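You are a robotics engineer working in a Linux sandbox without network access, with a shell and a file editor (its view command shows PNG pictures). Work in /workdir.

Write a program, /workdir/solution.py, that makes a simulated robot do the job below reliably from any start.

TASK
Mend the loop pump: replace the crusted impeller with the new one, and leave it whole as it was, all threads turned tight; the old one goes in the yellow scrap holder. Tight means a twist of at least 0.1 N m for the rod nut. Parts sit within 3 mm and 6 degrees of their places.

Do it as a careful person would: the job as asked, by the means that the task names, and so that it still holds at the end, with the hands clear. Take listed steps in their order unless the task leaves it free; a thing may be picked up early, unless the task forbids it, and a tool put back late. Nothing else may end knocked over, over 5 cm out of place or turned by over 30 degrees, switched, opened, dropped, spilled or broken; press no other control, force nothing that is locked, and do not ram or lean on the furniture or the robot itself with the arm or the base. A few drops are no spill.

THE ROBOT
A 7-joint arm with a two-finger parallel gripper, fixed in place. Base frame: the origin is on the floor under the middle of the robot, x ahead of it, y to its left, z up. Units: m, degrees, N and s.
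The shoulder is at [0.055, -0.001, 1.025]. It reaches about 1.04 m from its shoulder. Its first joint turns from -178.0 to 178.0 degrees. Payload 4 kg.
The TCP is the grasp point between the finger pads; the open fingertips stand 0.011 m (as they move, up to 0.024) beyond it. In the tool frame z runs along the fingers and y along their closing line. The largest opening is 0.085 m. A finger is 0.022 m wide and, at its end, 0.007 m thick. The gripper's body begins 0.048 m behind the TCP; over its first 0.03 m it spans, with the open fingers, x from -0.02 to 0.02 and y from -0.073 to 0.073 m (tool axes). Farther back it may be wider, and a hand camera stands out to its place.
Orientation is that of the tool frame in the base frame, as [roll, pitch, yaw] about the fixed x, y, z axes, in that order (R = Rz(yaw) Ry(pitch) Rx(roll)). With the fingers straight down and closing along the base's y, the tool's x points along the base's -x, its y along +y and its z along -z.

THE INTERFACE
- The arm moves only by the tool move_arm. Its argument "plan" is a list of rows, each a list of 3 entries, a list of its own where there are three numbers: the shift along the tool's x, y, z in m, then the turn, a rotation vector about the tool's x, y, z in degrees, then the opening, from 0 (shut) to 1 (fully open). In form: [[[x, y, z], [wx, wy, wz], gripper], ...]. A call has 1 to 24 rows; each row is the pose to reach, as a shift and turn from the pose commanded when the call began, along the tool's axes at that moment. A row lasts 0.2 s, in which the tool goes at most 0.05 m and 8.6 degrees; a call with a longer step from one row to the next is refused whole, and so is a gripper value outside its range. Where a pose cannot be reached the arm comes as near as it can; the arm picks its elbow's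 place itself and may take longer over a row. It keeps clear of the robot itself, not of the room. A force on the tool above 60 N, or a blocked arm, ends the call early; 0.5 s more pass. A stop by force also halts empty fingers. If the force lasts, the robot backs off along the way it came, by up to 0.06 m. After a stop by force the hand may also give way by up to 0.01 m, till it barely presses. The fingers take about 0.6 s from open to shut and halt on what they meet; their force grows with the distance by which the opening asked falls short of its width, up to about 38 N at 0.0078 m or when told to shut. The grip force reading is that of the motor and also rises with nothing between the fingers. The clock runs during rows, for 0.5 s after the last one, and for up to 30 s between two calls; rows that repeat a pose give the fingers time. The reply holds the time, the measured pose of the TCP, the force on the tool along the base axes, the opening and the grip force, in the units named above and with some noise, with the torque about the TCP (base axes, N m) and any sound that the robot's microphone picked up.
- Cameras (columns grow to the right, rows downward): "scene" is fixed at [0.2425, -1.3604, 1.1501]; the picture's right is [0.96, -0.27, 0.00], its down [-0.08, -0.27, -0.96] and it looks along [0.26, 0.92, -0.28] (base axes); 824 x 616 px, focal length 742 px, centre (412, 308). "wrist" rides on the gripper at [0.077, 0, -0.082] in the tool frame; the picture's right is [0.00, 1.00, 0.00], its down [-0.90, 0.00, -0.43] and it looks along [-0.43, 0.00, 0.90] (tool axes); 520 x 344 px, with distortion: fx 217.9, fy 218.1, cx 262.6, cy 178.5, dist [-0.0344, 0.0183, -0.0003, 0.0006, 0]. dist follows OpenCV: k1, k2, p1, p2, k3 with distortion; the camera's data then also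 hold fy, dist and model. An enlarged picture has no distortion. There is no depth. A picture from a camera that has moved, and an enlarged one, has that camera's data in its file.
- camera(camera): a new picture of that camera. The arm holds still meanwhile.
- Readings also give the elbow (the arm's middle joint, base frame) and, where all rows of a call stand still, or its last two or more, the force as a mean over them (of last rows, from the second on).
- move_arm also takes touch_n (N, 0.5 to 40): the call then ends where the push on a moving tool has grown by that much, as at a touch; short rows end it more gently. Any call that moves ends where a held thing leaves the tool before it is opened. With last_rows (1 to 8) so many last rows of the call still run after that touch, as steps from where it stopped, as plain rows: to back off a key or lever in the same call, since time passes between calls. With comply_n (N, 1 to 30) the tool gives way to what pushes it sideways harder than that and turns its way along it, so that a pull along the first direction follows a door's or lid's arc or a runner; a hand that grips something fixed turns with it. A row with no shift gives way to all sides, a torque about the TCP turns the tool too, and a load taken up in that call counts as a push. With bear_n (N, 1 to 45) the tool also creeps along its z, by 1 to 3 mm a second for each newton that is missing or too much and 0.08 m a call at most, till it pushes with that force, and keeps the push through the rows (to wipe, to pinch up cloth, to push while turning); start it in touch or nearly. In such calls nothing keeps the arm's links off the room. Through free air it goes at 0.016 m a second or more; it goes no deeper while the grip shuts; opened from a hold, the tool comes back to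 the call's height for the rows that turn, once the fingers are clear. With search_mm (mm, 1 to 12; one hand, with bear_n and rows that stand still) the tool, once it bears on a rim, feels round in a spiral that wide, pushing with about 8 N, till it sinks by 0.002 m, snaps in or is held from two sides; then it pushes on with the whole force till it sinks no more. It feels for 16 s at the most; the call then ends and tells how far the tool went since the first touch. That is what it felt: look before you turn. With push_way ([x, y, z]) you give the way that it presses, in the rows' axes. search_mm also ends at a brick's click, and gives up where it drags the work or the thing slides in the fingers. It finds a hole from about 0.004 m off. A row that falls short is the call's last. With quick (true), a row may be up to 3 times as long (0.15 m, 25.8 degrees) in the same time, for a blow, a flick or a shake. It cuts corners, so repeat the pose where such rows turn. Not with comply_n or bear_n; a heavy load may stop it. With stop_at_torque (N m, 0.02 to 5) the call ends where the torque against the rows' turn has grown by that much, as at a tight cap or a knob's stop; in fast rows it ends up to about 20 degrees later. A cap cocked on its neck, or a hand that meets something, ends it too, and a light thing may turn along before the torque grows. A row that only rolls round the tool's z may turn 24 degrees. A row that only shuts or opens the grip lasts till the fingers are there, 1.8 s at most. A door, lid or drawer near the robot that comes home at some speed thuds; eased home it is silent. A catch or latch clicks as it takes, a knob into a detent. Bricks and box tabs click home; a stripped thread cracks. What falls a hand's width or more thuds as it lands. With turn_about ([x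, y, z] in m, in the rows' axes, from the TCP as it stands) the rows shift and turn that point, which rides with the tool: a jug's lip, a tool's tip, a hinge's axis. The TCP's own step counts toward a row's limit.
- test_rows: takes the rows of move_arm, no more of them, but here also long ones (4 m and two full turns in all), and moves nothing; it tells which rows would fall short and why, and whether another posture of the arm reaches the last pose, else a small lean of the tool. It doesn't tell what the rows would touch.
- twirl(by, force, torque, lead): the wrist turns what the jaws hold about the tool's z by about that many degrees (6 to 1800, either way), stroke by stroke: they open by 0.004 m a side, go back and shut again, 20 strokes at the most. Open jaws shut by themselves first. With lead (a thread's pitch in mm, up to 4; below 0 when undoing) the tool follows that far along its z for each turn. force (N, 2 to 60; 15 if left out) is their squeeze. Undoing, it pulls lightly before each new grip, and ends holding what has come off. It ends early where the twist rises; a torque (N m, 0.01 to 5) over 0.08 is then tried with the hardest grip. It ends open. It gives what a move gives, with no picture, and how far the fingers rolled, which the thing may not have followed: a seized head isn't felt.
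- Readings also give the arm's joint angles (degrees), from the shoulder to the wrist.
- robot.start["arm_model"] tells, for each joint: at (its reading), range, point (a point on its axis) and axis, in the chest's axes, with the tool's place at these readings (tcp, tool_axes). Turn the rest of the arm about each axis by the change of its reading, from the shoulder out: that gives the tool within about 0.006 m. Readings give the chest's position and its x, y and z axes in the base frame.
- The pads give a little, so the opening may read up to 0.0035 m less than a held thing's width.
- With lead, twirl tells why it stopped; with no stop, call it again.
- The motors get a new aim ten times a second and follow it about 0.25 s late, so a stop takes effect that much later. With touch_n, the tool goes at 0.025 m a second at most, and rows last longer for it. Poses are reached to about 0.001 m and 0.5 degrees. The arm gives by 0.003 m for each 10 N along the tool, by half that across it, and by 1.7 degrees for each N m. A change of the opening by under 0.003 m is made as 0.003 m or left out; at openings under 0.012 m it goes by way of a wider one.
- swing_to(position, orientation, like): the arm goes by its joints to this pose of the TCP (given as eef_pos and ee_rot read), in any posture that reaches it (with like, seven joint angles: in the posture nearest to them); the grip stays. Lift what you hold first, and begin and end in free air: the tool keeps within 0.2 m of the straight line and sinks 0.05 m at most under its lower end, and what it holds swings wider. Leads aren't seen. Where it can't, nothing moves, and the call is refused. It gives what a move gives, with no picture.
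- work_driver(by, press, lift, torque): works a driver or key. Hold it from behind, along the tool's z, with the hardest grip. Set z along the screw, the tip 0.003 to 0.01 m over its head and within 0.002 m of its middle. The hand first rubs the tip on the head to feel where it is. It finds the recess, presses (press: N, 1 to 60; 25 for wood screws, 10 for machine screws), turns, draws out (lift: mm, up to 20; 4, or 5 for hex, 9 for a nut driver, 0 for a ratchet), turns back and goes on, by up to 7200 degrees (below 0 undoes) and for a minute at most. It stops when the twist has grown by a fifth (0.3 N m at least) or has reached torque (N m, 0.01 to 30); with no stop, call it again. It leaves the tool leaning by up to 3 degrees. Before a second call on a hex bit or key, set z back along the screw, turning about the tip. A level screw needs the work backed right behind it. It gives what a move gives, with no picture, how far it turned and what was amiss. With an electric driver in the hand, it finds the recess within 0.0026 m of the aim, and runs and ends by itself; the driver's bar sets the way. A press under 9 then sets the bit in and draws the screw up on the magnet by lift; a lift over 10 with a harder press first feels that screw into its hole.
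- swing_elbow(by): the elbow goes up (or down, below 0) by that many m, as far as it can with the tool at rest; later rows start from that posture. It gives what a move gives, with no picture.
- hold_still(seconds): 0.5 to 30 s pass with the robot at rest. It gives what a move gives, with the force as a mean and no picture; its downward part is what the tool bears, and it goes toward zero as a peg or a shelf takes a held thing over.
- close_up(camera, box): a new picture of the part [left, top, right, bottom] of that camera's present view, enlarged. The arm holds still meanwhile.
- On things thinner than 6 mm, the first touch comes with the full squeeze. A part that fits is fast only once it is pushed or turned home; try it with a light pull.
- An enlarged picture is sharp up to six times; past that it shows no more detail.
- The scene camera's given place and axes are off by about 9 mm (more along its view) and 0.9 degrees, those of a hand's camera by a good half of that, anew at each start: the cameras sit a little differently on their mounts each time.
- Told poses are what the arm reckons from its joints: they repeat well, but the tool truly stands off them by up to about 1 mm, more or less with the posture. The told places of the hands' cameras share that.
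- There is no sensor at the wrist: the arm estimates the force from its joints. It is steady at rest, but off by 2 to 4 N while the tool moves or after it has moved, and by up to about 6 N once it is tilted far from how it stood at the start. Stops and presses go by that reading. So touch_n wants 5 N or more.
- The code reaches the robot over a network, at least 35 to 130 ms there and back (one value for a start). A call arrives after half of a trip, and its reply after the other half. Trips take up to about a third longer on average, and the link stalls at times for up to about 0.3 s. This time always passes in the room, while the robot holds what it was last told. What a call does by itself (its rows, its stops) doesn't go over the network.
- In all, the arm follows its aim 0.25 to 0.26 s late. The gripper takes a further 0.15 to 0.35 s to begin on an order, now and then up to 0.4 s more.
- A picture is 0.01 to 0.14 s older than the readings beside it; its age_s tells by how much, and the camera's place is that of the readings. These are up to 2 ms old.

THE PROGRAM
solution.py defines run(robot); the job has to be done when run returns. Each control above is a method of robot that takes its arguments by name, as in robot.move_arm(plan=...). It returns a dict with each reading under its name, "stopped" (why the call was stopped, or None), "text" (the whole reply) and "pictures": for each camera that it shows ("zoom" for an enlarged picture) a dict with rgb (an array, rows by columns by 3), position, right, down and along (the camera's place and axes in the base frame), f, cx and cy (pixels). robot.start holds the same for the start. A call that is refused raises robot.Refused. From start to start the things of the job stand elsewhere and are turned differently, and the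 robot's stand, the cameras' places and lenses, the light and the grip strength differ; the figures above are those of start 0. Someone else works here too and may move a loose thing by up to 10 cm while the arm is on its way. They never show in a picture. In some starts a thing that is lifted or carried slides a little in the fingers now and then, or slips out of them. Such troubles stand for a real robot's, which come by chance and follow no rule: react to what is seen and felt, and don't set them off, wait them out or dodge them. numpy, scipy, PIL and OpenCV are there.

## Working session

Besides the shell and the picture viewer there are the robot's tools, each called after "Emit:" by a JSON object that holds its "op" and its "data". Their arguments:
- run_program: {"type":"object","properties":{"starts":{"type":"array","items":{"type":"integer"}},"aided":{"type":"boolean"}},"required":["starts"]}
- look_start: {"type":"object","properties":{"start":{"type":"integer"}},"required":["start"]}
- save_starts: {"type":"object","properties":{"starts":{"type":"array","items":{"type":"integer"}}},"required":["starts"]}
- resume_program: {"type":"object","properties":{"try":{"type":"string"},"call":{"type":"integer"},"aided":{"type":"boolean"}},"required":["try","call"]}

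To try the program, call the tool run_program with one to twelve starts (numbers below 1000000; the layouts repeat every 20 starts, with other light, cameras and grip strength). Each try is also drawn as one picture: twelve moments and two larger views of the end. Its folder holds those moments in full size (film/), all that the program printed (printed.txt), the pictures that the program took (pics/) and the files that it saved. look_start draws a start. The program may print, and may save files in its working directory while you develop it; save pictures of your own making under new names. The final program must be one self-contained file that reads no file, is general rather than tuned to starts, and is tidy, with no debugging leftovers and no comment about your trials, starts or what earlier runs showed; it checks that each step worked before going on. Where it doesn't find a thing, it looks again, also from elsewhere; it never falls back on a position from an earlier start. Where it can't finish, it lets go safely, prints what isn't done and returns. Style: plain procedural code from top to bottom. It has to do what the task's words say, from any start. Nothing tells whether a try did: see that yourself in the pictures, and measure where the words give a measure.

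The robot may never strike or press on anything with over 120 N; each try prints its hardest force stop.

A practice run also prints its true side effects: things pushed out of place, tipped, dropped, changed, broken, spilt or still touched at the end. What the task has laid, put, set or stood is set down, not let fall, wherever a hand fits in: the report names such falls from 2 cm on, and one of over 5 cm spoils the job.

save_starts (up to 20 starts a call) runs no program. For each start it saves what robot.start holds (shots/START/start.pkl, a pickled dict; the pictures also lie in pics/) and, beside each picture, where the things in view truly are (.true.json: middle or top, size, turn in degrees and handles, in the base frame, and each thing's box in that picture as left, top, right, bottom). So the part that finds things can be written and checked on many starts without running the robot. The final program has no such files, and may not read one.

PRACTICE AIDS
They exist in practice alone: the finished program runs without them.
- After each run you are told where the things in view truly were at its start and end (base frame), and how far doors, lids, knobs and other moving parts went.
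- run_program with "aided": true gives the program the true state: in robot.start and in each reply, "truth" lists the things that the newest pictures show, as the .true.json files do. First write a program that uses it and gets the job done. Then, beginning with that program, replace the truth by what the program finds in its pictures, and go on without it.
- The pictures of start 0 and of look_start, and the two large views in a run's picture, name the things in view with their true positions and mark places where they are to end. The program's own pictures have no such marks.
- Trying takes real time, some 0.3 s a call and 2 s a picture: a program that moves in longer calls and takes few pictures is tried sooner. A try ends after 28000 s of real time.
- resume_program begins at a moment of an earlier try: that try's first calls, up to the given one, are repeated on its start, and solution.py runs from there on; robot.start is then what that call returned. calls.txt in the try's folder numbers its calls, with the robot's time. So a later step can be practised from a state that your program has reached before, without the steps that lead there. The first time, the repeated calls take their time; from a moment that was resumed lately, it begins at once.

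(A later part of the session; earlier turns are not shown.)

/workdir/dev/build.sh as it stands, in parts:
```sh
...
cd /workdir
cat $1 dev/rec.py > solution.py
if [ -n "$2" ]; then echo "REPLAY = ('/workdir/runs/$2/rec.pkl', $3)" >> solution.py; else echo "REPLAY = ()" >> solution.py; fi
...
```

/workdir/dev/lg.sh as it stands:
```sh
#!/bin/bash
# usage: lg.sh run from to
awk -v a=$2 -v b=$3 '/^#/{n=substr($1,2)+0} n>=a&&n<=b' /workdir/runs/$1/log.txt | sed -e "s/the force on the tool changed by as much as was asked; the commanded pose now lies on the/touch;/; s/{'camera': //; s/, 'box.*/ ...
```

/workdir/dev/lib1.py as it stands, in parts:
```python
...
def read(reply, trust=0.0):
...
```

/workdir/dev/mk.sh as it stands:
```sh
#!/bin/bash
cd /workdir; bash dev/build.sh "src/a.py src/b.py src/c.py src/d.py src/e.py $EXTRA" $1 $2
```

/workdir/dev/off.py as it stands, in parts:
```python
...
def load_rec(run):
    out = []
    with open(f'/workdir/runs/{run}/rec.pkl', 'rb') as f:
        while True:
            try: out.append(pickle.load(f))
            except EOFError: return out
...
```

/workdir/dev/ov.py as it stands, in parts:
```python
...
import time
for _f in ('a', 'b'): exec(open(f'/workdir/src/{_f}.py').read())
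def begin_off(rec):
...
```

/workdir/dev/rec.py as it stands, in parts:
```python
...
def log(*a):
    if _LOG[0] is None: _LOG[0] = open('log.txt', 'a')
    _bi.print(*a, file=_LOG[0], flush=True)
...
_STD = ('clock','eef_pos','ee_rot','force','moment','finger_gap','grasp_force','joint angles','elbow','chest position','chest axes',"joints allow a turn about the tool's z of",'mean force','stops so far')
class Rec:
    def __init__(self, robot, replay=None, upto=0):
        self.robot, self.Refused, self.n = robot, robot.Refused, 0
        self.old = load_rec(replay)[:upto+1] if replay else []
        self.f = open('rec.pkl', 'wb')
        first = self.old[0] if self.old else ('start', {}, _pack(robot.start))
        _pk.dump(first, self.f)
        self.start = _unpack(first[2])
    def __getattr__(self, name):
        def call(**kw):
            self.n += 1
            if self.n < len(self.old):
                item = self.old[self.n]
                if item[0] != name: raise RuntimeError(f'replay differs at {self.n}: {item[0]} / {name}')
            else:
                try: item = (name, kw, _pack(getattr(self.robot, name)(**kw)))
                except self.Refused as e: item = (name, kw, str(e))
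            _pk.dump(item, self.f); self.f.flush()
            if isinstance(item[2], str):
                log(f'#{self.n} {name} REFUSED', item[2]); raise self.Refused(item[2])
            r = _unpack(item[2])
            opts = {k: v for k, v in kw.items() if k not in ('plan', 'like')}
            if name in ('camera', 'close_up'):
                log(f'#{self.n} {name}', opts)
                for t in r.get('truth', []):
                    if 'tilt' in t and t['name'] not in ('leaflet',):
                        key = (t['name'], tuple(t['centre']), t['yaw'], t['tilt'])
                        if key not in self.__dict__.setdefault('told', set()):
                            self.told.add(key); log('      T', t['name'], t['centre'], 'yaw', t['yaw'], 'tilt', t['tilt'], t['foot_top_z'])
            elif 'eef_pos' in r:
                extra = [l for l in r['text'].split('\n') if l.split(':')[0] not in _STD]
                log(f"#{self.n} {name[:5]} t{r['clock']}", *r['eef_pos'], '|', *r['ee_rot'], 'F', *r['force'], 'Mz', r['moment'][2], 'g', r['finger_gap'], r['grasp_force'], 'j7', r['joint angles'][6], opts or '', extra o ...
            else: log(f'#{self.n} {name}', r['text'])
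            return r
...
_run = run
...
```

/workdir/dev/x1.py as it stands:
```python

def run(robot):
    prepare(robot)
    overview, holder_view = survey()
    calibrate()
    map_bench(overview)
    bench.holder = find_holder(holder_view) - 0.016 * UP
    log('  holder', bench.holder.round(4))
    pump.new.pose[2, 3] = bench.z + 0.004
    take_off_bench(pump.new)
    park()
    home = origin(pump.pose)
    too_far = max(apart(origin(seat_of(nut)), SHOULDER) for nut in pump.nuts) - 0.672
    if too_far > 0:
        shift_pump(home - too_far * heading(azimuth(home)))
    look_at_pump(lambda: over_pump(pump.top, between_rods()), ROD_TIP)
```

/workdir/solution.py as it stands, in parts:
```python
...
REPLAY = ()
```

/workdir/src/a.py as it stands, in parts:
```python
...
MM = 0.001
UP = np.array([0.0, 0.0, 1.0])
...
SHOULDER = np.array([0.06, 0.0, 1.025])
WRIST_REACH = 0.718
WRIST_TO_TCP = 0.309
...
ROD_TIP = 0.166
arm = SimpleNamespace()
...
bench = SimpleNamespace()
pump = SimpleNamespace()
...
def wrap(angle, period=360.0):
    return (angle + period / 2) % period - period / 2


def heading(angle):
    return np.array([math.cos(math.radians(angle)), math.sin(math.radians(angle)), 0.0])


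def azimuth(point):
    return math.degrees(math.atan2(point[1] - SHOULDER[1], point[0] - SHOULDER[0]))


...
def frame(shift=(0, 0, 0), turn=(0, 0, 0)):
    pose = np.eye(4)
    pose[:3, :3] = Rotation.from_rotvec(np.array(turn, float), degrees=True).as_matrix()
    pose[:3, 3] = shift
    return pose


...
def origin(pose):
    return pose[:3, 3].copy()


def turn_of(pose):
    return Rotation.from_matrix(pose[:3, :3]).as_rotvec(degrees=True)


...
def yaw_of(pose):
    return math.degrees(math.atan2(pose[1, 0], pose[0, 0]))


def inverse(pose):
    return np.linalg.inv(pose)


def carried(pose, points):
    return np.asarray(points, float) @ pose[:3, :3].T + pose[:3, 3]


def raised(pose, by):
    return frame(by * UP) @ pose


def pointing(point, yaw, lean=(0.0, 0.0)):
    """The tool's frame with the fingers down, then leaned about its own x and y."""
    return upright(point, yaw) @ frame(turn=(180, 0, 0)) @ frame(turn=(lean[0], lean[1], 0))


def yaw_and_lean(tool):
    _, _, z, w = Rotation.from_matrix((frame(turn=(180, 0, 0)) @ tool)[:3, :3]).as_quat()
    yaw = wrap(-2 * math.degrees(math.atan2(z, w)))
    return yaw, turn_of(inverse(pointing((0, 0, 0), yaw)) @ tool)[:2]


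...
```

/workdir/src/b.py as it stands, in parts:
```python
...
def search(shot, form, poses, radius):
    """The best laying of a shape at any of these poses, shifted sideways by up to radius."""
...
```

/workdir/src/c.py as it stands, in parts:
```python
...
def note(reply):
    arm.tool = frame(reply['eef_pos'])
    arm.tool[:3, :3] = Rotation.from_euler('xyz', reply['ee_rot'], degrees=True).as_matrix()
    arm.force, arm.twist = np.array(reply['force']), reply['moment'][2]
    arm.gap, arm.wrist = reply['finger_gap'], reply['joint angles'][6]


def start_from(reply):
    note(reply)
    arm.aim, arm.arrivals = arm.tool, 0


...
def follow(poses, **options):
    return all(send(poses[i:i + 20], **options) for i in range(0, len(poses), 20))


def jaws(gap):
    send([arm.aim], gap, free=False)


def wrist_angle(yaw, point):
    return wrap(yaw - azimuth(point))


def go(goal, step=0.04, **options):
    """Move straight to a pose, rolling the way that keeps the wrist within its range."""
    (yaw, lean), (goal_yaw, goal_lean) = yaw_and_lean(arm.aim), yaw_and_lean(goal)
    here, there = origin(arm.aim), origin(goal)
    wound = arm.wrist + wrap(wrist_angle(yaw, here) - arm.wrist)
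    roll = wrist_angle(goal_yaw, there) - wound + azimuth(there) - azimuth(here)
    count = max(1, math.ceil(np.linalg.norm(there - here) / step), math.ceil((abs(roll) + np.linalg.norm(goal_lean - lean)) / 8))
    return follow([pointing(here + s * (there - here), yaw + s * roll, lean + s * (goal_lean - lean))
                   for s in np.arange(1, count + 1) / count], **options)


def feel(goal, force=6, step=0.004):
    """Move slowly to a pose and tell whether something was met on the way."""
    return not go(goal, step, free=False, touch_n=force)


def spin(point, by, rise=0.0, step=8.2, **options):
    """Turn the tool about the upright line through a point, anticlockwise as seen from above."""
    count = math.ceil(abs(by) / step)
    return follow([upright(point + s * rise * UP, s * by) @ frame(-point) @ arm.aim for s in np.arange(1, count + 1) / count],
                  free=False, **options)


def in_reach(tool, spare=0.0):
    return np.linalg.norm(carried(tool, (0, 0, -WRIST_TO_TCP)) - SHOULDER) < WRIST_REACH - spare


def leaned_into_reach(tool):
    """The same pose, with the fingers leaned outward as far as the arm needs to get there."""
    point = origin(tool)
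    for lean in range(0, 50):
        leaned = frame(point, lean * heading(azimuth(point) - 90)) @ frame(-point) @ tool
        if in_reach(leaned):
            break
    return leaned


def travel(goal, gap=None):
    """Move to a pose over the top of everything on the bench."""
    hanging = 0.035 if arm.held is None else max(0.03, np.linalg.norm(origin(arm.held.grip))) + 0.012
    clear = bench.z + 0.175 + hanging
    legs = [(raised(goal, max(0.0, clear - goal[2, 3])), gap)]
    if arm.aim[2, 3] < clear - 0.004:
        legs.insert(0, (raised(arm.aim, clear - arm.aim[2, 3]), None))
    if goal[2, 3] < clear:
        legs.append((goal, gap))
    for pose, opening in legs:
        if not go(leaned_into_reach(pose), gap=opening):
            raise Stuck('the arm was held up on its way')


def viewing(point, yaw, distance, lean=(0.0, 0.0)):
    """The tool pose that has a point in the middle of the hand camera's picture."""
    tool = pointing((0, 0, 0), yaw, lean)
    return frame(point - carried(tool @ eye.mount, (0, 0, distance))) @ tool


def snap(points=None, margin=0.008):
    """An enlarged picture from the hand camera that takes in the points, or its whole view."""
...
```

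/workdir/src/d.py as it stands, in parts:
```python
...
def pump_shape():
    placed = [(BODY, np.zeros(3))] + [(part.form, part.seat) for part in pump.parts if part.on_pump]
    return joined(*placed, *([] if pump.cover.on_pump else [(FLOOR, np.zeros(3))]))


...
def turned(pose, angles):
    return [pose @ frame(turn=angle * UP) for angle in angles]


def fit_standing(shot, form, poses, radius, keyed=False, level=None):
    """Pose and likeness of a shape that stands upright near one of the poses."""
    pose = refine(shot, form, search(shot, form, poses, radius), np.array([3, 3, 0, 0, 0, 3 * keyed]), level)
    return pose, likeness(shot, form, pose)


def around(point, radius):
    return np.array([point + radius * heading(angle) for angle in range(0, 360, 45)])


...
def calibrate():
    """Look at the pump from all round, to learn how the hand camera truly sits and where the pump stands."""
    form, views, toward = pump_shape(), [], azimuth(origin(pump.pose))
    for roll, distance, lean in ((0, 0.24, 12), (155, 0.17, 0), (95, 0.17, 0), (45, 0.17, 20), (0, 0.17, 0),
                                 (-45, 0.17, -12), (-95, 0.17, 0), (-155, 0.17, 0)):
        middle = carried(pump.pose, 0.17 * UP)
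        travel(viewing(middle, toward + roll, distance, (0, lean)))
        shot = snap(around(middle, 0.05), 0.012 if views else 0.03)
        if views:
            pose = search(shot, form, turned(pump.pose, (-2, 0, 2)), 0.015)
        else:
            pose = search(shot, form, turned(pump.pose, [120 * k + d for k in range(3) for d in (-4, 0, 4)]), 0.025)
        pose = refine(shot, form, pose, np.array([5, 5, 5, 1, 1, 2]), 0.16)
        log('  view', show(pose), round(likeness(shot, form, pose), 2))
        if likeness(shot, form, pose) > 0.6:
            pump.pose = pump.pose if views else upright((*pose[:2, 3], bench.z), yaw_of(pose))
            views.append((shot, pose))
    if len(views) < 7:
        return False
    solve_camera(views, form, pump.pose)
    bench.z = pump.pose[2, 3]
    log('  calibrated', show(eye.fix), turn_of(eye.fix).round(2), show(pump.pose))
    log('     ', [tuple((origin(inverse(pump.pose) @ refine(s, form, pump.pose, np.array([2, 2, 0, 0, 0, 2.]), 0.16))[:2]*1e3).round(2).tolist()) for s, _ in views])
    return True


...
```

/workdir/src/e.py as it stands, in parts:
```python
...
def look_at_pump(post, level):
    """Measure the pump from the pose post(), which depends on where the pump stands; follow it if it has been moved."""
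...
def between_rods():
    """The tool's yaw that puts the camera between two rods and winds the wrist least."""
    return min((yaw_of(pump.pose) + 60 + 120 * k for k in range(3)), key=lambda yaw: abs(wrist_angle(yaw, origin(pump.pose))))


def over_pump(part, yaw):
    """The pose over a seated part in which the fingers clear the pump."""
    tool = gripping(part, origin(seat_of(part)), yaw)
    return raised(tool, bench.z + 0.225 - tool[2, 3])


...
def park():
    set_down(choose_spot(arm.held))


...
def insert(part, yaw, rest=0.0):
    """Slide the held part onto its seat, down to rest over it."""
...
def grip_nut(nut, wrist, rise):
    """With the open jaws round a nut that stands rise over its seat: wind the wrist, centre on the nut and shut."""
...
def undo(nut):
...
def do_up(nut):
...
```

```bash
cd /workdir; wc -l src/*.py; grep -v '^      T\|close_up' runs/010_start7/log.txt | grep -v '^#[0-9]* move' | cut -c1-200; for s in 9 14; do grep -v '^      T\|close_up' runs/010_start$s/log.txt | grep -B5 Traceback | cut -c1-420; done
```

```text
  149 src/a.py
  236 src/b.py
  123 src/c.py
  241 src/d.py
  354 src/e.py
 1103 total
#1 swing t8.9 0.2992 -0.3678 1.1327 | -179.9 -25.0 0.2 F -2.0 -1.2 -0.9 Mz 0.25 g 0.0852 0.0 j7 77.4 {'position': [0.299454247547636, -0.3674035072911817, 1.1325965498451986], 'orientation': [180.0, -
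  spare? [ 0.495 -0.614  0.75 ] [0.108 0.11 ] 0.82
  pump? [ 0.447 -0.492  0.899] [0.073 0.076] 0.19
  pump? [ 0.42  -0.275  0.899] [0.069 0.055] 0.83
  view (array([ 417.76, -282.06,  743.82]), -47.5, 0.2) 0.82
  view (array([ 412.64, -270.96,  743.24]), -47.6, 0.5) 0.79
  view (array([ 419.62, -273.42,  742.6 ]), -47.9, 0.4) 0.77
  view (array([ 419.46, -279.18,  745.1 ]), -47.5, 0.2) 0.81
  view (array([ 418.36, -283.31,  743.08]), -47.6, 0.2) 0.79
  view (array([ 413.53, -285.67,  741.89]), -47.7, 0.3) 0.76
  view (array([ 406.46, -281.7 ,  742.19]), -47.9, 0.4) 0.77
  view (array([ 407.65, -274.94,  743.53]), -47.6, 0.5) 0.76
  calibrated (array([-4.01,  4.32,  6.2 ]), 0.1, 0.4) [-0.06  0.36  0.05] (array([ 414.32, -277.64,  739.34]), -47.6, 0.0)
      [(-0.17, 0.42), (0.47, 0.02), (0.28, 0.2), (-0.19, 0.13), (0.03, 0.19), (-0.01, 0.3), (-0.79, -1.0), (0.47, -0.01)]
  bench [ 0.43  -0.367  0.739] [0.    0.635] 478 146
  holder [ 0.5794 -0.0822  0.7433]
  part new impeller (-55.63593552686964, 10) (array([ 464.69, -599.01,  743.34]), 0.0, 0.0) 0.87
  in hand new impeller was [-2.55  0.   35.46] fixed [-2.33  1.46 35.51] 0.83 loose [-2.4   1.47 35.63] [ 0.1 -0. ] 0.83
  in hand new impeller was [-2.33  1.46 35.51] fixed [-2.34  1.47 35.51] 0.81 loose [-2.5   1.49 35.77] [ 0.3 -0.4] 0.79
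  down True 0.3981678823545831
  pump (array([ 415.39, -277.7 ,  739.34]), -47.4, 0.0) 0.75
cpu 5.939648712
  calibrated (array([ 2.79, -0.01,  0.54]), 0.1, 0.3) [-0.28  0.17  0.14] (array([ 515.58, -450.84,  739.37]), 29.0, 0.0)
      [(-0.27, 0.13), (0.28, -0.17), (-0.16, -0.14), (0.0, -0.03), (0.56, 0.14), (0.06, -0.15), (-0.6, 0.03), (0.07, -0.24)]
  bench [ 0.478 -0.513  0.739] [0.    0.685] 477 161
  holder [ 0.632  -0.2336  0.7434]
#24 move_ t38.9 0.5227 -0.4834 0.9778 | -179.9 -4.4 175.6 F -0.2 2.0 1.1 Mz 0.01 g 0.0392 0.0 j7 -137.7  ['out of reach, approached as far as the arm can: row 3 (row 3: joint 4 at its end (1 is at the shoulder); short by 0.008 m and 4.0 degrees)']
Traceback (most recent call last):
#22 move_ t36.7 0.5328 -0.4811 0.9807 | -179.1 1.6 159.4 F -0.5 1.0 -0.2 Mz 0.04 g 0.0853 0.0 j7 -147.5  
  view (array([ 533.06, -483.5 ,  740.89]), -16.9, 0.4) 0.43
  bench [ 0.435 -0.463  0.74 ] [-0.036  0.631] 511 204
  holder [ 0.5839 -0.1742  0.744 ]
#24 move_ t39.5 0.5036 -0.5257 0.9733 | -178.9 -2.2 -170.2 F -2.5 0.7 0.5 Mz 0.06 g 0.0387 0.1 j7 -119.9  ['out of reach, approached as far as the arm can: row 5 (row 5: joint 4 at its end (1 is at the shoulder); short by 0.008 m and 4.0 degrees)']
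Traceback (most recent call last):
```

```bash
cd /workdir; grep -v '^      T\|close_up' runs/010_start14/log.txt | head -24 | cut -c1-150; python3 dev/off.py 010_start14 3 500 2 7 9 11 13 15
```

```text
#1 swing t8.8 0.343 -0.4321 1.1327 | 179.9 -24.9 -0.2 F -0.6 1.4 1.6 Mz -0.17 g 0.0853 0.0 j7 70.6 {'position': [0.3431204005214942, -0.43258931524115
  pump? [ 0.42  -0.625  0.899] [0.074 0.076] 0.19
  pump? [ 0.529 -0.479  0.899] [0.061 0.062] 0.71
  spare? [ 0.439 -0.711  0.75 ] [0.108 0.11 ] 0.83
  spare? [ 0.595 -0.5    0.75 ] [0.088 0.09 ] 0.28
#7 move_ t14.4 0.5303 -0.4788 1.0475 | -179.9 -12.1 -45.2 F -1.2 -0.2 0.7 Mz -0.07 g 0.0853 0.0 j7 2.9  
  view (array([ 528.56, -478.78,  749.73]), -19.5, 0.2) 0.8
#9 move_ t20.4 0.5293 -0.4822 0.9872 | 179.1 0.4 95.2 F -1.1 1.4 -0.9 Mz -0.07 g 0.0853 0.1 j7 139.6  
#10 move_ t21.4 0.5288 -0.4817 0.9806 | 179.2 1.7 109.3 F -1.2 -0.3 -1.3 Mz 0.0 g 0.0853 0.2 j7 152.8  
  view (array([ 530.19, -481.54,  738.45]), -20.0, 0.3) 0.41
#12 move_ t23.9 0.5252 -0.4806 0.9821 | 179.0 0.4 49.2 F -1.8 1.0 0.8 Mz 0.05 g 0.0853 0.1 j7 94.8  
  view (array([ 529.76, -481.06,  741.04]), -19.3, 0.2) 0.47
#14 move_ t26.6 0.5 -0.4776 0.9755 | -179.9 -20.0 -0.6 F -0.3 1.3 -0.4 Mz -0.19 g 0.0853 0.0 j7 59.5  
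  view (array([ 526.63, -479.57,  749.52]), -19.5, 0.3) 0.8
#16 move_ t29.2 0.527 -0.475 0.9807 | 179.8 -0.2 -45.9 F 0.1 0.8 1.9 Mz 0.08 g 0.0853 0.0 j7 3.2  
  view (array([ 527.51, -479.39,  737.95]), -18.7, 0.7) 0.44
#18 move_ t31.5 0.53 -0.4888 0.9805 | -172.4 4.1 -89.5 F -1.8 1.6 -0.6 Mz -0.12 g 0.0853 0.0 j7 -37.1  
  view (array([ 530.24, -478.51,  749.66]), -19.6, 0.5) 0.74
#20 move_ t34.2 0.5332 -0.4768 0.9813 | -178.8 0.1 -140.7 F -1.8 1.6 0.8 Mz -0.19 g 0.0853 0.0 j7 -89.5  
  view (array([ 530.26, -479.8 ,  738.  ]), -19.7, 0.8) 0.44
#22 move_ t36.7 0.5328 -0.4811 0.9807 | -179.1 1.6 159.4 F -0.5 1.0 -0.2 Mz 0.04 g 0.0853 0.0 j7 -147.5  
  view (array([ 533.06, -483.5 ,  740.89]), -16.9, 0.4) 0.43
  bench [ 0.435 -0.463  0.74 ] [-0.036  0.631] 511 204
  holder [ 0.5839 -0.1742  0.744 ]Traceback (most recent call last):
  File "/workdir/dev/off.py", line 25, in <module>
    mosaic([pic_of(rec[n])['rgb'] for n in ns], int(sys.argv[2]), w=int(sys.argv[3]), labels=ns)
            ~~~~~~^^^^^^^^
  File "/workdir/dev/off.py", line 10, in pic_of
    p = ps[name] if name else list(ps.values())[0]
                              ~~~~~~~~~~~~~~~~~^^^
IndexError: list index out of range
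```

```bash
cd /workdir; python3 - <<'E'
import re
def sub(f, a, b):
    s = open(f).read(); assert s.count(a) == 1, (f, a, s.count(a)); open(f, 'w').write(s.replace(a, b))
s = open('src/c.py').read()
old = s[s.index('def go(goal'):s.index('def feel(')]
sub('src/c.py', old, '''def in_reach(tool, spare=0.0):
    return np.linalg.norm(carried(tool, (0, 0, -WRIST_TO_TCP)) - SHOULDER) < WRIST_REACH - spare


def leaned_into_reach(tool):
    """The same pose, with the fingers leaned outward as far as the arm needs to get there."""
    point = origin(tool)
    for lean in np.arange(0, 50, 0.5):
        leaned = frame(point, lean * heading(azimuth(point) - 90)) @ frame(-point) @ tool
        if in_reach(leaned):
            break
    return leaned


def go(goal, step=0.04, **options):
    """Move straight to a pose, rolling the way that keeps the wrist within its range."""
    here, there = origin(arm.aim), origin(goal)
    yaw, goal_yaw = yaw_and_lean(arm.aim)[0], yaw_and_lean(goal)[0]
    tilt, goal_tilt = (turn_of(pose @ inverse(pointing(here, angle))) for pose, angle in ((arm.aim, yaw), (goal, goal_yaw)))
    wound = arm.wrist + wrap(wrist_angle(yaw, here) - arm.wrist)
    roll = wrist_angle(goal_yaw, there) - wound + azimuth(there) - azimuth(here)
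    least = max(1, math.ceil(np.linalg.norm(there - here) / step), math.ceil(abs(roll) / 8.2))
    for count in range(least, least + 30):
        path = [leaned_into_reach(frame(here + s * (there - here), tilt + s * (goal_tilt - tilt))
                                  @ pointing((0, 0, 0), yaw + s * roll)) for s in np.arange(1, count + 1) / count]
        if all(np.linalg.norm(turn_of(inverse(a) @ b)) < 8.3 for a, b in zip([arm.aim] + path, path)):
            break
    return follow(path, **options)


''')
s = open('src/c.py').read()
i = s.rindex('def in_reach'); sub('src/c.py', s[i:s.index('def travel(')] + 'def travel(', 'def travel(')
sub('src/c.py', 'go(leaned_into_reach(pose), gap=opening)', 'go(pose, gap=opening)')
for f in ('src/d.py', 'src/e.py'):
    s = open(f).read()
    while True:
        m = re.search(r'(go|feel)\(leaned_into_reach\(', s)
        if not m: break
        k, depth = m.end(), 1
        while depth: depth += {'(': 1, ')': -1}.get(s[k], 0); k += 1
        s = s[:m.start()] + m.group(1) + '(' + s[m.end():k-1] + s[k:]
    open(f, 'w').write(s)
sub('src/d.py', '''        if views:
            pose = search(shot, form, turned(pump.pose, (-2, 0, 2)), 0.015)
        else:
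            pose = search(shot, form, turned(pump.pose, [120 * k + d for k in range(3) for d in (-4, 0, 4)]), 0.025)
''', '''        if views:
            guesses = [raised(pump.pose, views[0][1][2, 3] - bench.z + dz * MM) for dz in (-3, 0, 3)]
        else:
            guesses = [raised(pose, dz * MM) for pose in turned(pump.pose, (0, 120, 240)) for dz in range(-16, 17, 4)]
        pose = search(shot, form, guesses, 0.02)
''')
E
cat > dev/ed.py <<'E'
def sub(f, a, b):
    f = '/workdir/src/' + f + '.py'
    s = open(f).read(); assert s.count(a) == 1, (f, a, s.count(a)); open(f, 'w').write(s.replace(a, b))
def func(f, name, new):
    import re
    p = '/workdir/src/' + f + '.py'; s = open(p).read()
    m = re.search(r'^def ' + name + r'\(.*?(?=\n\n\n|\n*\Z)', s, re.S | re.M); assert m, name
    open(p, 'w').write(s[:m.start()] + new.strip('\n') + s[m.end():])
E
cat > dev/l.sh <<'E'
#!/bin/bash
# program's own log lines; usage: l.sh run [from to] [width]
awk -v a=${2:-0} -v b=${3:-99999} '/^#/{n=substr($1,2)+0} n>=a&&n<=b{ if ($0 !~ /^#/ && $0 !~ /^      T/) print n $0; else if ($0 ~ /^#.*(stopped|heard|reach|REFUSED)/ && $0 !~ /changed by as much/) print }' /workdir/runs/$1/log.txt | sed -e 's/array(//g; s/np.float64//g; s/  */ /g; s/\([0-9]\.[0-9][0-9][0-9][0-9]\)[0-9]*/\1/g; s/\[ /[/g' | cut -c1-${4:-170}
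E
cat >> dev/x1.py <<'E'
    nut = pump.nuts[0]
    undo(nut); park(); do_up(nut)
    look_at_pump(lambda: over_pump(pump.top, between_rods()), ROD_TIP)
E
EXTRA=dev/x1.py bash dev/mk.sh
```

```text
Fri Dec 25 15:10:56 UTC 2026
```

Emit:
{"op": "run_program", "data": {"starts": [7,9,14], "aided": true}}

```text
start 7: the program ran to its end; ended at 353 s after 182 calls; force stops 0; side effects: none; picture: runs/011_start7/film.png
truly, at the start (base frame, m): loop pump middle [0.413, -0.276, 0.823], turned -138.0 degrees; new impeller middle [0.465, -0.6, 0.754], turned -78.0 degrees; pump cover middle [0.415, -0.278, 0.811], turned -138.0 degrees; reservoir tube middle [0.415, -0.278, 0.856], turned -138.0 degrees; reservoir top middle [0.421, -0.286, 0.897], turned -138.0 degrees; rod nut middle [0.441, -0.308, 0.907], turned -138.0 degrees; rod nut middle [0.427, -0.24, 0.907], turned -138.0 degrees; rod nut middle [0.375, -0.287, 0.907], turned -138.0 degrees; yellow scrap holder top [0.585, -0.08, 0.744], turned -90.0 degrees; drip towel middle [0.37, -0.027, 0.76], its own corners [[0.311, 0.001, 0.741], [0.344, -0.113, 0.741], [0.413, -0.121, 0.741], [0.466, 0.088, 0.742]], 29% lying open
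truly, at the end (base frame, m): loop pump middle [0.419, -0.277, 0.823], turned -133.0 degrees; new impeller middle [0.434, -0.504, 0.75], turned -78.0 degrees; pump cover middle [0.421, -0.279, 0.811], turned -133.0 degrees; reservoir tube middle [0.421, -0.279, 0.856], turned -133.0 degrees; reservoir top middle [0.428, -0.286, 0.897], turned -133.0 degrees; rod nut middle [0.45, -0.306, 0.909], turned -23.0 degrees; rod nut middle [0.43, -0.24, 0.907], turned -133.0 degrees; rod nut middle [0.383, -0.29, 0.907], turned -133.0 degrees; yellow scrap holder top [0.585, -0.08, 0.744], turned -90.0 degrees; drip towel middle [0.37, -0.027, 0.76], its own corners [[0.311, 0.001, 0.741], [0.344, -0.113, 0.741], [0.413, -0.121, 0.741], [0.466, 0.088, 0.742]], 29% lying open; leaflet middle [0.804, -0.29, 0.873], turned -98.0 degrees; blue spares tray middle [0.487, -0.614, 0.746], turned -78.0 degrees

start 9: the program ran to its end; ended at 400 s after 191 calls; force stops 0; side effects: none; picture: runs/011_start9/film.png
truly, at the start (base frame, m): loop pump middle [0.515, -0.451, 0.823], turned -61.0 degrees; new impeller middle [0.533, -0.799, 0.754], turned -60.0 degrees; pump cover middle [0.518, -0.45, 0.811], turned -61.0 degrees; reservoir tube middle [0.518, -0.45, 0.856], turned -61.0 degrees; reservoir top middle [0.526, -0.445, 0.897], turned -61.0 degrees; rod nut middle [0.553, -0.43, 0.907], turned -61.0 degrees; rod nut middle [0.483, -0.429, 0.907], turned -61.0 degrees; rod nut middle [0.517, -0.49, 0.907], turned -61.0 degrees; yellow scrap holder top [0.635, -0.23, 0.744], turned -90.0 degrees
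truly, at the end (base frame, m): loop pump middle [0.517, -0.449, 0.823], turned -59.0 degrees; new impeller middle [0.415, -0.566, 0.75], turned -60.0 degrees; pump cover middle [0.519, -0.447, 0.811], turned -59.0 degrees; reservoir tube middle [0.519, -0.447, 0.856], turned -59.0 degrees; reservoir top middle [0.528, -0.442, 0.897], turned -59.0 degrees; rod nut middle [0.554, -0.427, 0.907], turned -41.0 degrees; rod nut middle [0.484, -0.428, 0.907], turned -59.0 degrees; rod nut middle [0.52, -0.487, 0.907], turned -59.0 degrees; yellow scrap holder top [0.635, -0.23, 0.744], turned -90.0 degrees; leaflet middle [0.815, -0.443, 0.873], turned -99.0 degrees; drip towel middle [0.42, -0.177, 0.76], its own corners [[0.361, -0.149, 0.741], [0.394, -0.263, 0.741], [0.463, -0.271, 0.741], [0.516, -0.062, 0.742]], 29% lying open; blue spares tray middle [0.557, -0.805, 0.746], turned -60.0 degrees

start 14: the program crashed; ended at 258 s after 137 calls; force stops 0; side effects: none; picture: runs/011_start14/film.png
truly, at the start (base frame, m): loop pump middle [0.527, -0.481, 0.823], turned -110.0 degrees; new impeller middle [0.415, -0.697, 0.754], turned -71.0 degrees; pump cover middle [0.53, -0.482, 0.811], turned -110.0 degrees; reservoir tube middle [0.53, -0.482, 0.856], turned -110.0 degrees; reservoir top middle [0.539, -0.485, 0.897], turned -110.0 degrees; rod nut middle [0.568, -0.495, 0.907], turned -110.0 degrees; rod nut middle [0.523, -0.442, 0.907], turned -110.0 degrees; rod nut middle [0.499, -0.508, 0.907], turned -110.0 degrees; yellow scrap holder top [0.585, -0.18, 0.744], turned -90.0 degrees
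truly, at the end (base frame, m): loop pump middle [0.516, -0.45, 0.823], turned -116.0 degrees; new impeller middle [0.356, -0.594, 0.75], turned -72.0 degrees; pump cover middle [0.518, -0.451, 0.811], turned -116.0 degrees; reservoir tube middle [0.518, -0.451, 0.856], turned -116.0 degrees; reservoir top middle [0.527, -0.455, 0.897], turned -116.0 degrees; rod nut middle [0.576, -0.378, 0.748], turned -106.0 degrees; rod nut middle [0.515, -0.411, 0.907], turned -115.0 degrees; rod nut middle [0.485, -0.474, 0.907], turned -115.0 degrees; yellow scrap holder top [0.585, -0.18, 0.744], turned -90.0 degrees; leaflet middle [0.805, -0.345, 0.873], turned -105.0 degrees; drip towel middle [0.37, -0.127, 0.76], its own corners [[0.311, -0.099, 0.741], [0.344, -0.213, 0.741], [0.413, -0.221, 0.741], [0.466, -0.012, 0.742]], 29% lying open; blue spares tray middle [0.438, -0.708, 0.746], turned -71.0 degrees
Traceback (most recent call last):
  File "solution.py", line 1191, in run
    try: _run(Rec(robot, *REPLAY))
         ~~~~^^^^^^^^^^^^^^^^^^^^^
  File "solution.py", line 1127, in run
    undo(nut); park(); do_up(nut)
                       ~~~~~^^^^^
  File "solution.py", line 1026, in do_up
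    while take_off_bench(nut):
          ~~~~~~~~~~~~~~^^^^^
  File "solution.py", line 887, in take_off_bench
    grasp(part, part.pose)
    ~~~~~^^^^^^^^^^^^^^^^^
  File "solution.py", line 843, in grasp
    raise Lost(part.name)
<run_path>.Lost: rod nut
```

```bash
cd /workdir; bash dev/l.sh 011_start9 24 999 150; echo; bash dev/l.sh 011_start14 118 137 | head -12;  bash dev/lg.sh 011_start14 133 137
```

```text
25 part new impeller (-59.2873, 43) ([530.16, -799.41, 744.61]), 0.0, 0.0) 0.93
30 in hand new impeller was [-16.83 0. 32.88] fixed [-16.42 -0.95 33.27] 0.76 loose [-16.22 -0.84 32.96] [0.7 0.1] 0.77
34 in hand new impeller was [-16.42 -0.95 33.27] fixed [-16.41 -0.89 33.27] 0.76 loose [-16.27 -0.92 32.99] [0.3 -0.1] 0.74
36 down True 0.4420
41 pump ([515.73, -450.93, 740.61]), 29.0, 0.0) 0.76
45 pump ([515.42, -450.67, 740.61]), 29.1, 0.0) 0.76
48 nut [550.3 -431.05 899.61] 0.74 rise 0.0 seen -0.78 moved [-0.06 0.14]
56 nut [550.24 -431.01 900.32] 0.73 rise 0.71 seen -0.23 moved [-0.06 0.05]
64 nut [550.88 -430.26 901.03] 0.72 rise 1.42 seen 0.87 moved [0.63 0.74]
72 nut [551.18 -430.32 901.74] 0.75 rise 2.13 seen 1.96 moved [0.3 -0.06]
80 nut [551.68 -430.28 902.45] 0.72 rise 2.84 seen 3.39 moved [0.5 0.05]
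85 pull 0.0 -3.5
90 nut [550.98 -430.14 903.17] 0.75 rise 3.56 seen 3.0 moved [-0.7 0.14]
95 pull 0.1 -2.6
100 nut [550.98 -429.51 903.88] 0.74 rise 4.27 seen 3.8 moved [0. 0.63]
105 pull 2.8 0.6
110 in hand rod nut was [-0.47 -0.9 26.92] fixed [0.13 -0.82 26.92] 0.78 loose [-0.03 -0.64 27.2 ] [-0.3 -0.6] 0.78
112 down True -0.2273
118 part rod nut (78.7999, 0) ([594.23, -342.49, 740.61]), -79.7, 0.0) 0.82
123 in hand rod nut was [0.08 -0.87 27.29] fixed [2.93 -0.7 27.29] 0.75 loose [3.01 -0.65 27.34] [-0.6 -0.2] 0.78
126 pump ([517.28, -448.85, 740.61]), 30.3, 0.0) 0.74
127 in hand rod nut was [2.93 -0.7 27.29] fixed [2.87 -0.72 27.29] 0.7 loose [2.88 -0.76 27.38] [-0.3 0.2] 0.7
128 off [-0.28 -0.03 18.7 ] [0. -0. 0.08]
129 off [0.42 0.54 16.2 ] [0. -0. 0.08]
130 off [0.53 -1.18 13.3 ] [0. -0. 0.08]
131 off [-0.5 0.58 10.2 ] [-0. 0. -0.42]
132 inserted rod nut True 4.5 [0.7 0. -0.7]
135 stroke 0 True 0.03
139 nut [552.35 -428.4 903.9 ] 0.84 rise 4.29 seen 4.57 moved [-0.03 -0.92]
143 stroke 1 True -0.03
144 pull 0.0 -2.7
149 nut [552.1 -428.25 903.19] 0.81 rise 3.58 seen 3.54 moved [-0.25 0.15]
153 stroke 2 True 0.02
157 nut [552.05 -428. 902.48] 0.77 rise 2.87 seen 2.28 moved [-0.05 0.26]
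161 stroke 3 True 0.15
165 nut [552.22 -427.53 901.77] 0.77 rise 2.16 seen 1.69 moved [0.17 0.46]
169 stroke 4 True -0.05
173 nut [552.28 -427.5 901.05] 0.78 rise 1.44 seen 1.09 moved [0.06 0.03]
177 stroke 5 True -0.01
181 nut [552.16 -427.49 900.34] 0.78 rise 0.73 seen 0.52 moved [-0.12 0.01]
#185 move_ t391.5 0.5527 -0.4268 0.9263 | 180.0 0.0 159.6 F 0.1 -0.8 -0.3 Mz -0.01 g 0.0188 28.4 j7 -147.9 {'stop_at_torque': 0.25} ['stopped in row 2
185 stroke 6 False -0.01
191 pump ([517.37, -448.18, 740.61]), 30.9, 0.0) 0.75
191cpu 9.1079

120 pull 2.0 -1.4
125 in hand rod nut was [0.28 1.13 27.14] fixed [-0.05 1.35 27.15] 0.69 loose [-0.23 1.39 27.49] [-0.6 -0.2] 0.7
127 down True 0.1651
133 part rod nut (96.5000, 0) ([563.57, -324.94, 740.59]), -59.8, 0.0) 0.8
137Traceback (most recent call last):
137 File "solution.py", line 1191, in run
137 try: _run(Rec(robot, *REPLAY))
137 ~~~~^^^^^^^^^^^^^^^^^^^^^
137 File "solution.py", line 1127, in run
137 undo(nut); park(); do_up(nut)
137 ~~~~~^^^^^
137 File "solution.py", line 1026, in do_up
#133 close_up 'wrist'
      T rod nut [0.563, -0.326, 0.748] yaw -106.0 tilt 0 [0.74, 0.756]
  part rod nut (96.50008726650691, 0) (array([ 563.57, -324.94,  740.59]), -59.8, 0.0) 0.8
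#134 t254.6 0.5621 -0.3247 0.7818 | 180.0 -0.2 96.2 F -1.8 0.6 0.7 Mz 0.06 g 0.0307 0.0 j7 129.0  
#135 t256.0 0.5625 -0.3249 0.7666 | 180.0 -0.2 96.2 F -0.7 0.8 0.9 Mz -0.01 g 0.0307 0.1 j7 128.9 {'touch_n': 6} 
#136 t257.2 0.5624 -0.3251 0.7681 | 180.0 -0.2 96.7 F -0.7 1.6 1.2 Mz 0.01 g 0.0 24.7 j7 129.4  
#137 t258.5 0.5624 -0.3251 0.768 | 180.0 -0.2 96.7 F -0.8 1.6 1.2 Mz 0.01 g 0.0307 0.0 j7 129.4  
Traceback (most recent call last):
  File "solution.py", line 1191, in run
    try: _run(Rec(robot, *REPLAY))
         ~~~~^^^^^^^^^^^^^^^^^^^^^
  File "solution.py", line 1127, in run
    undo(nut); park(); do_up(nut)
                       ~~~~~^^^^^
  File "solution.py", line 1026, in do_up
    while take_off_bench(nut):
          ~~~~~~~~~~~~~~^^^^^
  File "solution.py", line 887, in take_off_bench
    grasp(part, part.pose)
    ~~~~~^^^^^^^^^^^^^^^^^
  File "solution.py", line 843, in grasp
    raise Lost(part.name)
<run_path>.Lost: rod nut
```

```bash
cd /workdir; bash dev/l.sh 011_start7 44 999 130 | grep -v 'in hand'; bash dev/lg.sh 011_start7 48 62 130
```

```text
44 pump ([414.49, -277.67, 739.95]), -47.1, 0.0) 0.76
48 pump ([414.31, -278.35, 739.95]), -47.1, 0.0) 0.79
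52 nut [441.4 -306.88 898.95] 0.8 rise 0.0 seen -0.51 moved [-0.12 0.79]
60 nut [443.46 -306.72 899.67] 0.78 rise 0.71 seen 0.08 moved [2.06 0.16]
68 nut [443.86 -305.82 900.38] 0.78 rise 1.42 seen 0.62 moved [0.4 0.9]
76 nut [447.02 -305.52 901.09] 0.78 rise 2.13 seen 1.42 moved [3.17 0.29]
84 nut [447.58 -305.48 901.8 ] 0.8 rise 2.84 seen 2.29 moved [0.55 0.05]
89 pull -0.1 -3.5
94 nut [448.15 -305.42 902.51] 0.79 rise 3.56 seen 3.03 moved [0.57 0.05]
99 pull 0.1 -2.5
104 nut [447.72 -306.23 903.22] 0.78 rise 4.27 seen 3.48 moved [-0.43 -0.81]
109 pull 2.0 0.1
117 down True -0.2418
123 part rod nut (-158.5005, 0) ([520.03, -370.34, 739.95]), 39.7, 0.0) 0.71
132 pump ([420.01, -278.12, 739.95]), -42.9, 0.0) 0.74
134 off [-0.07 -0.28 19.2 ] [0.06 -0.13 0.01]
135 off [0.1 -0.1 16.01] [0.16 -0.16 0.01]
136 off [-0.14 0.68 12.89] [-0.26 0.5 -0.09]
137 off [0.69 -0.65 10.41] [0.16 -0.16 0.01]
138 inserted rod nut True 4.41 [-1.3 -1. 1.2]
141 stroke 0 True 0.25
145 nut [449.23 -305.35 903.24] 0.83 rise 4.29 seen 3.74 moved [-0.99 1.5 ]
#148 move_ t290.1 0.4478 -0.305 0.9303 | -179.9 0.2 107.4 F -2.2 -0.9 0.3 Mz 0.16 g 0.0184 32.9 j7 138.0 {'stop_at_torque': 0.25} 
148 stroke 1 False 0.16
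149 pull 0.0 -4.5
153 nut [448.7 -306.08 902.53] 0.8 rise 3.58 seen 3.38 moved [-0.52 -0.73]
#157 move_ t305.4 0.447 -0.3083 0.9289 | 179.9 0.3 -140.1 F -1.4 -1.8 0.1 Mz 0.18 g 0.0196 33.0 j7 -77.6 {'stop_at_torque': 0.25} 
157 stroke 2 False 0.18
161 nut [449.42 -306.49 901.82] 0.77 rise 2.87 seen 3.37 moved [0.72 -0.42]
#164 move_ t319.1 0.4484 -0.3071 0.9282 | 179.9 0.1 47.6 F -1.4 -1.1 -1.7 Mz 0.3 g 0.0184 33.0 j7 85.3 {'stop_at_torque': 0.25} ['
164 stroke 3 False 0.3
167 nut [449.75 -305.64 901.11] 0.79 rise 2.16 seen 2.61 moved [0.33 0.85]
171 stroke 4 True 0.04
175 nut [450.46 -305.96 900.4 ] 0.81 rise 1.44 seen 2.25 moved [0.71 -0.32]
#178 move_ t348.7 0.4496 -0.3066 0.928 | 179.7 -0.2 87.7 F -1.2 -0.4 -0.8 Mz 0.23 g 0.0189 33.1 j7 120.3 {'stop_at_torque': 0.25} 
178 stroke 5 False 0.23
182 pump ([420.88, -278.14, 739.95]), -42.3, 0.0) 0.75
182cpu 9.7152
#48 close_up 'wrist'
  pump (array([ 414.31, -278.35,  739.95]), -47.1, 0.0) 0.79
#49 t72.7 0.4403 -0.31 0.9441 | 179.8 -0.1 161.1 F -2.9 0.9 1.4 Mz 0.27 g 0.0313 0.1 j7 -126.1  
#50 t75.0 0.4401 -0.3092 0.9271 | 179.9 -0.1 161.1 F -3.5 -0.5 -1.5 Mz 0.08 g 0.0313 0.0 j7 -125.2 {'touch_n': 6} 
#51 t75.8 0.4401 -0.3092 0.927 | 179.9 -0.1 161.1 F -3.3 -0.3 -1.4 Mz 0.09 g 0.0313 0.0 j7 -125.2  
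#52 close_up 'wrist'
  nut [ 441.4  -306.88  898.95] 0.8 rise 0.0 seen -0.51 moved [-0.12  0.79]
#53 t76.7 0.441 -0.3088 0.927 | 179.9 -0.1 161.1 F -3.2 -2.3 -0.7 Mz 0.13 g 0.0313 0.0 j7 -125.3  
#54 t77.8 0.4409 -0.309 0.9269 | 179.9 -0.1 161.1 F -2.2 -2.3 0.1 Mz 0.08 g 0.0192 32.6 j7 -125.3  
#55 t82.4 0.4402 -0.3081 0.9269 | 179.7 -0.1 -38.9 F -5.1 -4.9 0.1 Mz 0.24 g 0.0189 32.5 j7 12.5  
#56 t87.0 0.4424 -0.3076 0.9282 | 179.8 0.2 121.3 F 1.5 -1.8 0.3 Mz 0.15 g 0.0184 32.9 j7 152.2  
#57 t89.0 0.4435 -0.3087 0.9274 | 179.8 0.3 121.7 F -3.7 -0.3 1.0 Mz 0.12 g 0.0308 0.0 j7 152.5  
#58 t93.6 0.4426 -0.3056 0.9271 | -179.9 0.1 -38.9 F -1.7 0.1 -0.5 Mz 0.29 g 0.0308 0.1 j7 11.0  
#59 t98.3 0.4408 -0.3088 0.9277 | 179.9 -0.1 161.1 F -2.1 1.1 0.5 Mz 0.25 g 0.0308 0.0 j7 -126.4  
#60 close_up 'wrist'
      T loop pump [0.414, -0.277, 0.823] yaw -137.0 tilt 0 [0.74, 0.906]
      T pump cover [0.416, -0.279, 0.811] yaw -137.0 tilt 0 [0.795, 0.828]
      T reservoir tube [0.416, -0.279, 0.856] yaw -137.0 tilt 0 [0.821, 0.891]
      T reservoir top [0.423, -0.286, 0.897] yaw -137.0 tilt 0 [0.885, 0.91]
      T rod nut [0.444, -0.308, 0.908] yaw -172.0 tilt 0 [0.9, 0.916]
      T rod nut [0.428, -0.24, 0.907] yaw -137.0 tilt 0 [0.899, 0.915]
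      T rod nut [0.377, -0.288, 0.907] yaw -137.0 tilt 0 [0.899, 0.915]
  nut [ 443.46 -306.72  899.67] 0.78 rise 0.71 seen 0.08 moved [2.06 0.16]
#61 t99.2 0.4434 -0.3083 0.928 | 179.9 -0.1 161.2 F -2.4 -2.8 0.3 Mz 0.32 g 0.0308 0.0 j7 -126.6  
#62 t100.3 0.4428 -0.3083 0.9278 | 179.9 -0.2 161.2 F -2.7 -1.0 0.5 Mz 0.34 g 0.0184 32.7 j7 -126.5  
```

```bash
cd /workdir; for r in 010_start7 011_start7 010_start9 011_start9 011_start14; do grep -A1 calibrated runs/$r/log.txt | sed 's/array//g' | cut -c1-160; done; python3 - <<'E'
import sys; sys.path.insert(0,'dev')
from off import *
rec = load_rec('011_start7')
for i in list(range(5,23)) + list(range(53,60)):
    if rec[i][0]=='move_arm' and (i > 50 or rec[i+1][0]=='close_up'): print(i, rec[i][2]['ee_rot'], rec[i][2]['joint angles'], rec[i+1][2]['pictures']['zoom'].get('age_s') if rec[i+1][0]=='close_up' else '')
E
```

```text
  calibrated (([-4.01,  4.32,  6.2 ]), 0.1, 0.4) [-0.06  0.36  0.05] (([ 414.32, -277.64,  739.34]), -47.6, 0.0)
      [(-0.17, 0.42), (0.47, 0.02), (0.28, 0.2), (-0.19, 0.13), (0.03, 0.19), (-0.01, 0.3), (-0.79, -1.0), (0.47, -0.01)]
  calibrated (([-4.4 ,  4.35,  5.89]), -0.4, 0.6) [-0.06  0.62 -0.42] (([ 414.48, -277.63,  739.95]), -47.0, 0.0)
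      [(-0.15, 0.86), (0.6, -0.02), (0.3, -0.06), (-0.01, 0.34), (-0.07, 0.06), (-0.08, -0.54), (-0.28, -0.04), (-0.17, -0.3)]
  calibrated (([ 2.79, -0.01,  0.54]), 0.1, 0.3) [-0.28  0.17  0.14] (([ 515.58, -450.84,  739.37]), 29.0, 0.0)
      [(-0.27, 0.13), (0.28, -0.17), (-0.16, -0.14), (0.0, -0.03), (0.56, 0.14), (0.06, -0.15), (-0.6, 0.03), (0.07, -0.24)]
  calibrated (([ 2.63,  0.41, -0.6 ]), 0.0, 0.3) [-0.27  0.2   0.03] (([ 515.65, -450.7 ,  740.61]), 29.2, 0.0)
      [(-0.4, 0.09), (0.12, -0.12), (0.19, -0.08), (0.24, 0.06), (0.03, -0.08), (0.23, 0.13), (0.01, -0.0), (-0.26, -0.13)]
  calibrated (([-0.14, -6.25,  8.42]), 0.2, 0.3) [-0.35  0.01  0.17] (([ 530.27, -480.02,  740.59]), -19.7, 0.0)
      [(0.27, -0.07), (-0.02, -0.16), (-0.12, -0.15), (-0.02, -0.11), (0.37, 0.09), (-0.24, 0.19), (-0.04, -0.06), (0.03, 0.2)]
7 [-179.7, -25.2, 0.0] [-78.4, 31.2, 0.1, 53.9, -24.8, 89.9, 77.4] 0.107
10 [180.0, -12.3, -37.8] [-24.7, 11.2, 15.8, 95.4, -4.0, 61.5, 3.8] 0.104
12 [179.8, 0.0, 117.4] [-46.9, 24.2, -12.1, 88.6, 5.2, 67.6, 151.2] 0.127
14 [180.0, 0.0, 57.1] [-38.2, 23.1, 0.7, 89.7, -0.3, 67.3, 96.1] 0.099
16 [-179.9, -19.9, 7.1] [-47.7, 14.5, 6.3, 107.3, -24.6, 51.0, 75.2] 0.097
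18 [179.8, 0.0, -37.8] [-18.3, 23.9, 28.6, 90.9, -11.8, 68.2, 11.5] 0.108
20 [180.0, 12.1, -82.6] [-23.3, 33.6, 35.7, 79.0, -24.3, 84.8, -21.8] 0.128
22 [-179.9, 0.3, -132.5] [-3.9, 29.5, 53.0, 90.6, -24.7, 72.3, -71.5] 0.123
53 [179.9, -0.1, 161.1] [-2.6, 43.1, 65.2, 89.4, -40.2, 74.0, -125.3] 
54 [179.9, -0.1, 161.1] [-2.7, 43.1, 65.2, 89.4, -40.2, 73.9, -125.3] 
55 [179.7, -0.1, -38.9] [-23.1, 31.6, 25.0, 88.9, -14.1, 62.6, 12.5] 
56 [179.8, 0.2, 121.3] [-49.6, 31.7, -16.5, 87.6, 9.6, 61.8, 152.2] 
57 [179.8, 0.3, 121.7] [-49.6, 31.9, -16.6, 87.5, 9.7, 61.7, 152.5] 
58 [-179.9, 0.1, -38.9] [-24.8, 31.3, 22.1, 88.6, -12.8, 62.6, 11.0] 
59 [179.9, -0.1, 161.1] [-3.2, 42.3, 63.7, 89.2, -39.0, 73.4, -126.4] 0.124
```

```bash
cd /workdir; python3 - <<'E'
s = open('dev/rec.py').read()
s = s.replace("""            self.n += 1
            if self.n < len(self.old):""", """            if self.n + 1 == len(self.old) and 'after' in globals() and not self.__dict__.get('broke'):
                self.broke = True; raise Break()
            self.n += 1
            if self.n < len(self.old):""")
s = s.replace("class Rec:", "class Break(BaseException): pass\nclass Rec:")
s = s.replace("""    try: _run(Rec(robot, *REPLAY))
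""", """    try:
        try: _run(Rec(robot, *REPLAY))
        except Break: log('--- after'); after()
""")
open('dev/rec.py','w').write(s)
E
cat > dev/x2.py <<'E'

def after():
    nut = pump.nuts[0]
    arm.held = None; jaws(nut.opening)
    grip_nut(nut, 60, 0.0)
    for k in range(14):
        spin(origin(nut.pose), -6)
        r = arm.robot.close_up(camera='wrist', box=[160, 130, 360, 262])
        log('  step', k, round(yaw_of(arm.tool), 1), arm.twist, [(t['name'][:5], t['yaw']) for t in r['truth'] if t['name'] in ('loop pump', 'rod nut')])
    for k in range(3):
        spin(origin(nut.pose), 15)
        r = arm.robot.close_up(camera='wrist', box=[160, 130, 360, 262])
        log('  back', k, round(yaw_of(arm.tool), 1), arm.twist, [(t['name'][:5], t['yaw']) for t in r['truth'] if t['name'] in ('loop pump', 'rod nut')])
    start_from(arm.robot.twirl(by=200, torque=0.2, lead=0.8, force=20))
    r = arm.robot.close_up(camera='wrist', box=[160, 130, 360, 262])
    log('  twirled', [(t['name'][:5], t['yaw']) for t in r['truth'] if t['name'] in ('loop pump', 'rod nut')])
    arm.held = None; jaws(0.085)
    go(raised(arm.aim, 0.05))
    toward = azimuth(origin(pump.pose))
    look_at_pump(lambda: over_pump(pump.top, between_rods()), ROD_TIP)
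    for roll in (150, 75, 0, -75, -150, -75, 0, 75, 150):
        goal = viewing(carried(pump.pose, 0.17*UP), toward + roll, 0.15)
        go(goal); out = []
        for wait in (0, 0.5, 1.0):
            if wait: note(arm.robot.hold_still(seconds=wait))
            s = snap(around(carried(pump.pose, 0.17*UP), 0.05))
            p = fit_standing(s, pump_shape(), [pump.pose], 0.004, True, 0.16)[0]
            out += [((origin(p) - origin(pump.pose))*1e3).round(2)[:2], ((origin(s.tool) - origin(goal))*1e3).round(1), '|']
        log('  roll', roll, *out)
E
EXTRA="dev/x1.py dev/x2.py" bash dev/mk.sh 011_start9 185
```

```text
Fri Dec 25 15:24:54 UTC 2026
```

Emit:
{"op": "resume_program", "data": {"try": "011_start9", "call": 185, "aided": true}}

```text
start 9: the program ran to its end; ended at 491 s after 100 calls; force stops 0; side effects: none; picture: runs/012_start9/film.png
truly, at the start (base frame, m): loop pump middle [0.515, -0.451, 0.823], turned -61.0 degrees; new impeller middle [0.533, -0.799, 0.754], turned -60.0 degrees; pump cover middle [0.518, -0.45, 0.811], turned -61.0 degrees; reservoir tube middle [0.518, -0.45, 0.856], turned -61.0 degrees; reservoir top middle [0.526, -0.445, 0.897], turned -61.0 degrees; rod nut middle [0.553, -0.43, 0.907], turned -61.0 degrees; rod nut middle [0.483, -0.429, 0.907], turned -61.0 degrees; rod nut middle [0.517, -0.49, 0.907], turned -61.0 degrees; yellow scrap holder top [0.635, -0.23, 0.744], turned -90.0 degrees
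truly, at the end (base frame, m): loop pump middle [0.518, -0.449, 0.823], turned -60.0 degrees; new impeller middle [0.415, -0.566, 0.75], turned -60.0 degrees; pump cover middle [0.521, -0.448, 0.811], turned -60.0 degrees; reservoir tube middle [0.521, -0.448, 0.856], turned -60.0 degrees; reservoir top middle [0.529, -0.443, 0.897], turned -60.0 degrees; rod nut middle [0.555, -0.428, 0.907], turned -46.0 degrees; rod nut middle [0.486, -0.428, 0.907], turned -60.0 degrees; rod nut middle [0.521, -0.488, 0.907], turned -60.0 degrees; yellow scrap holder top [0.635, -0.23, 0.744], turned -90.0 degrees; leaflet middle [0.815, -0.443, 0.873], turned -99.0 degrees; drip towel middle [0.42, -0.177, 0.76], its own corners [[0.361, -0.149, 0.741], [0.394, -0.263, 0.741], [0.463, -0.271, 0.741], [0.516, -0.062, 0.742]], 29% lying open; blue spares tray middle [0.557, -0.805, 0.746], turned -60.0 degrees
```

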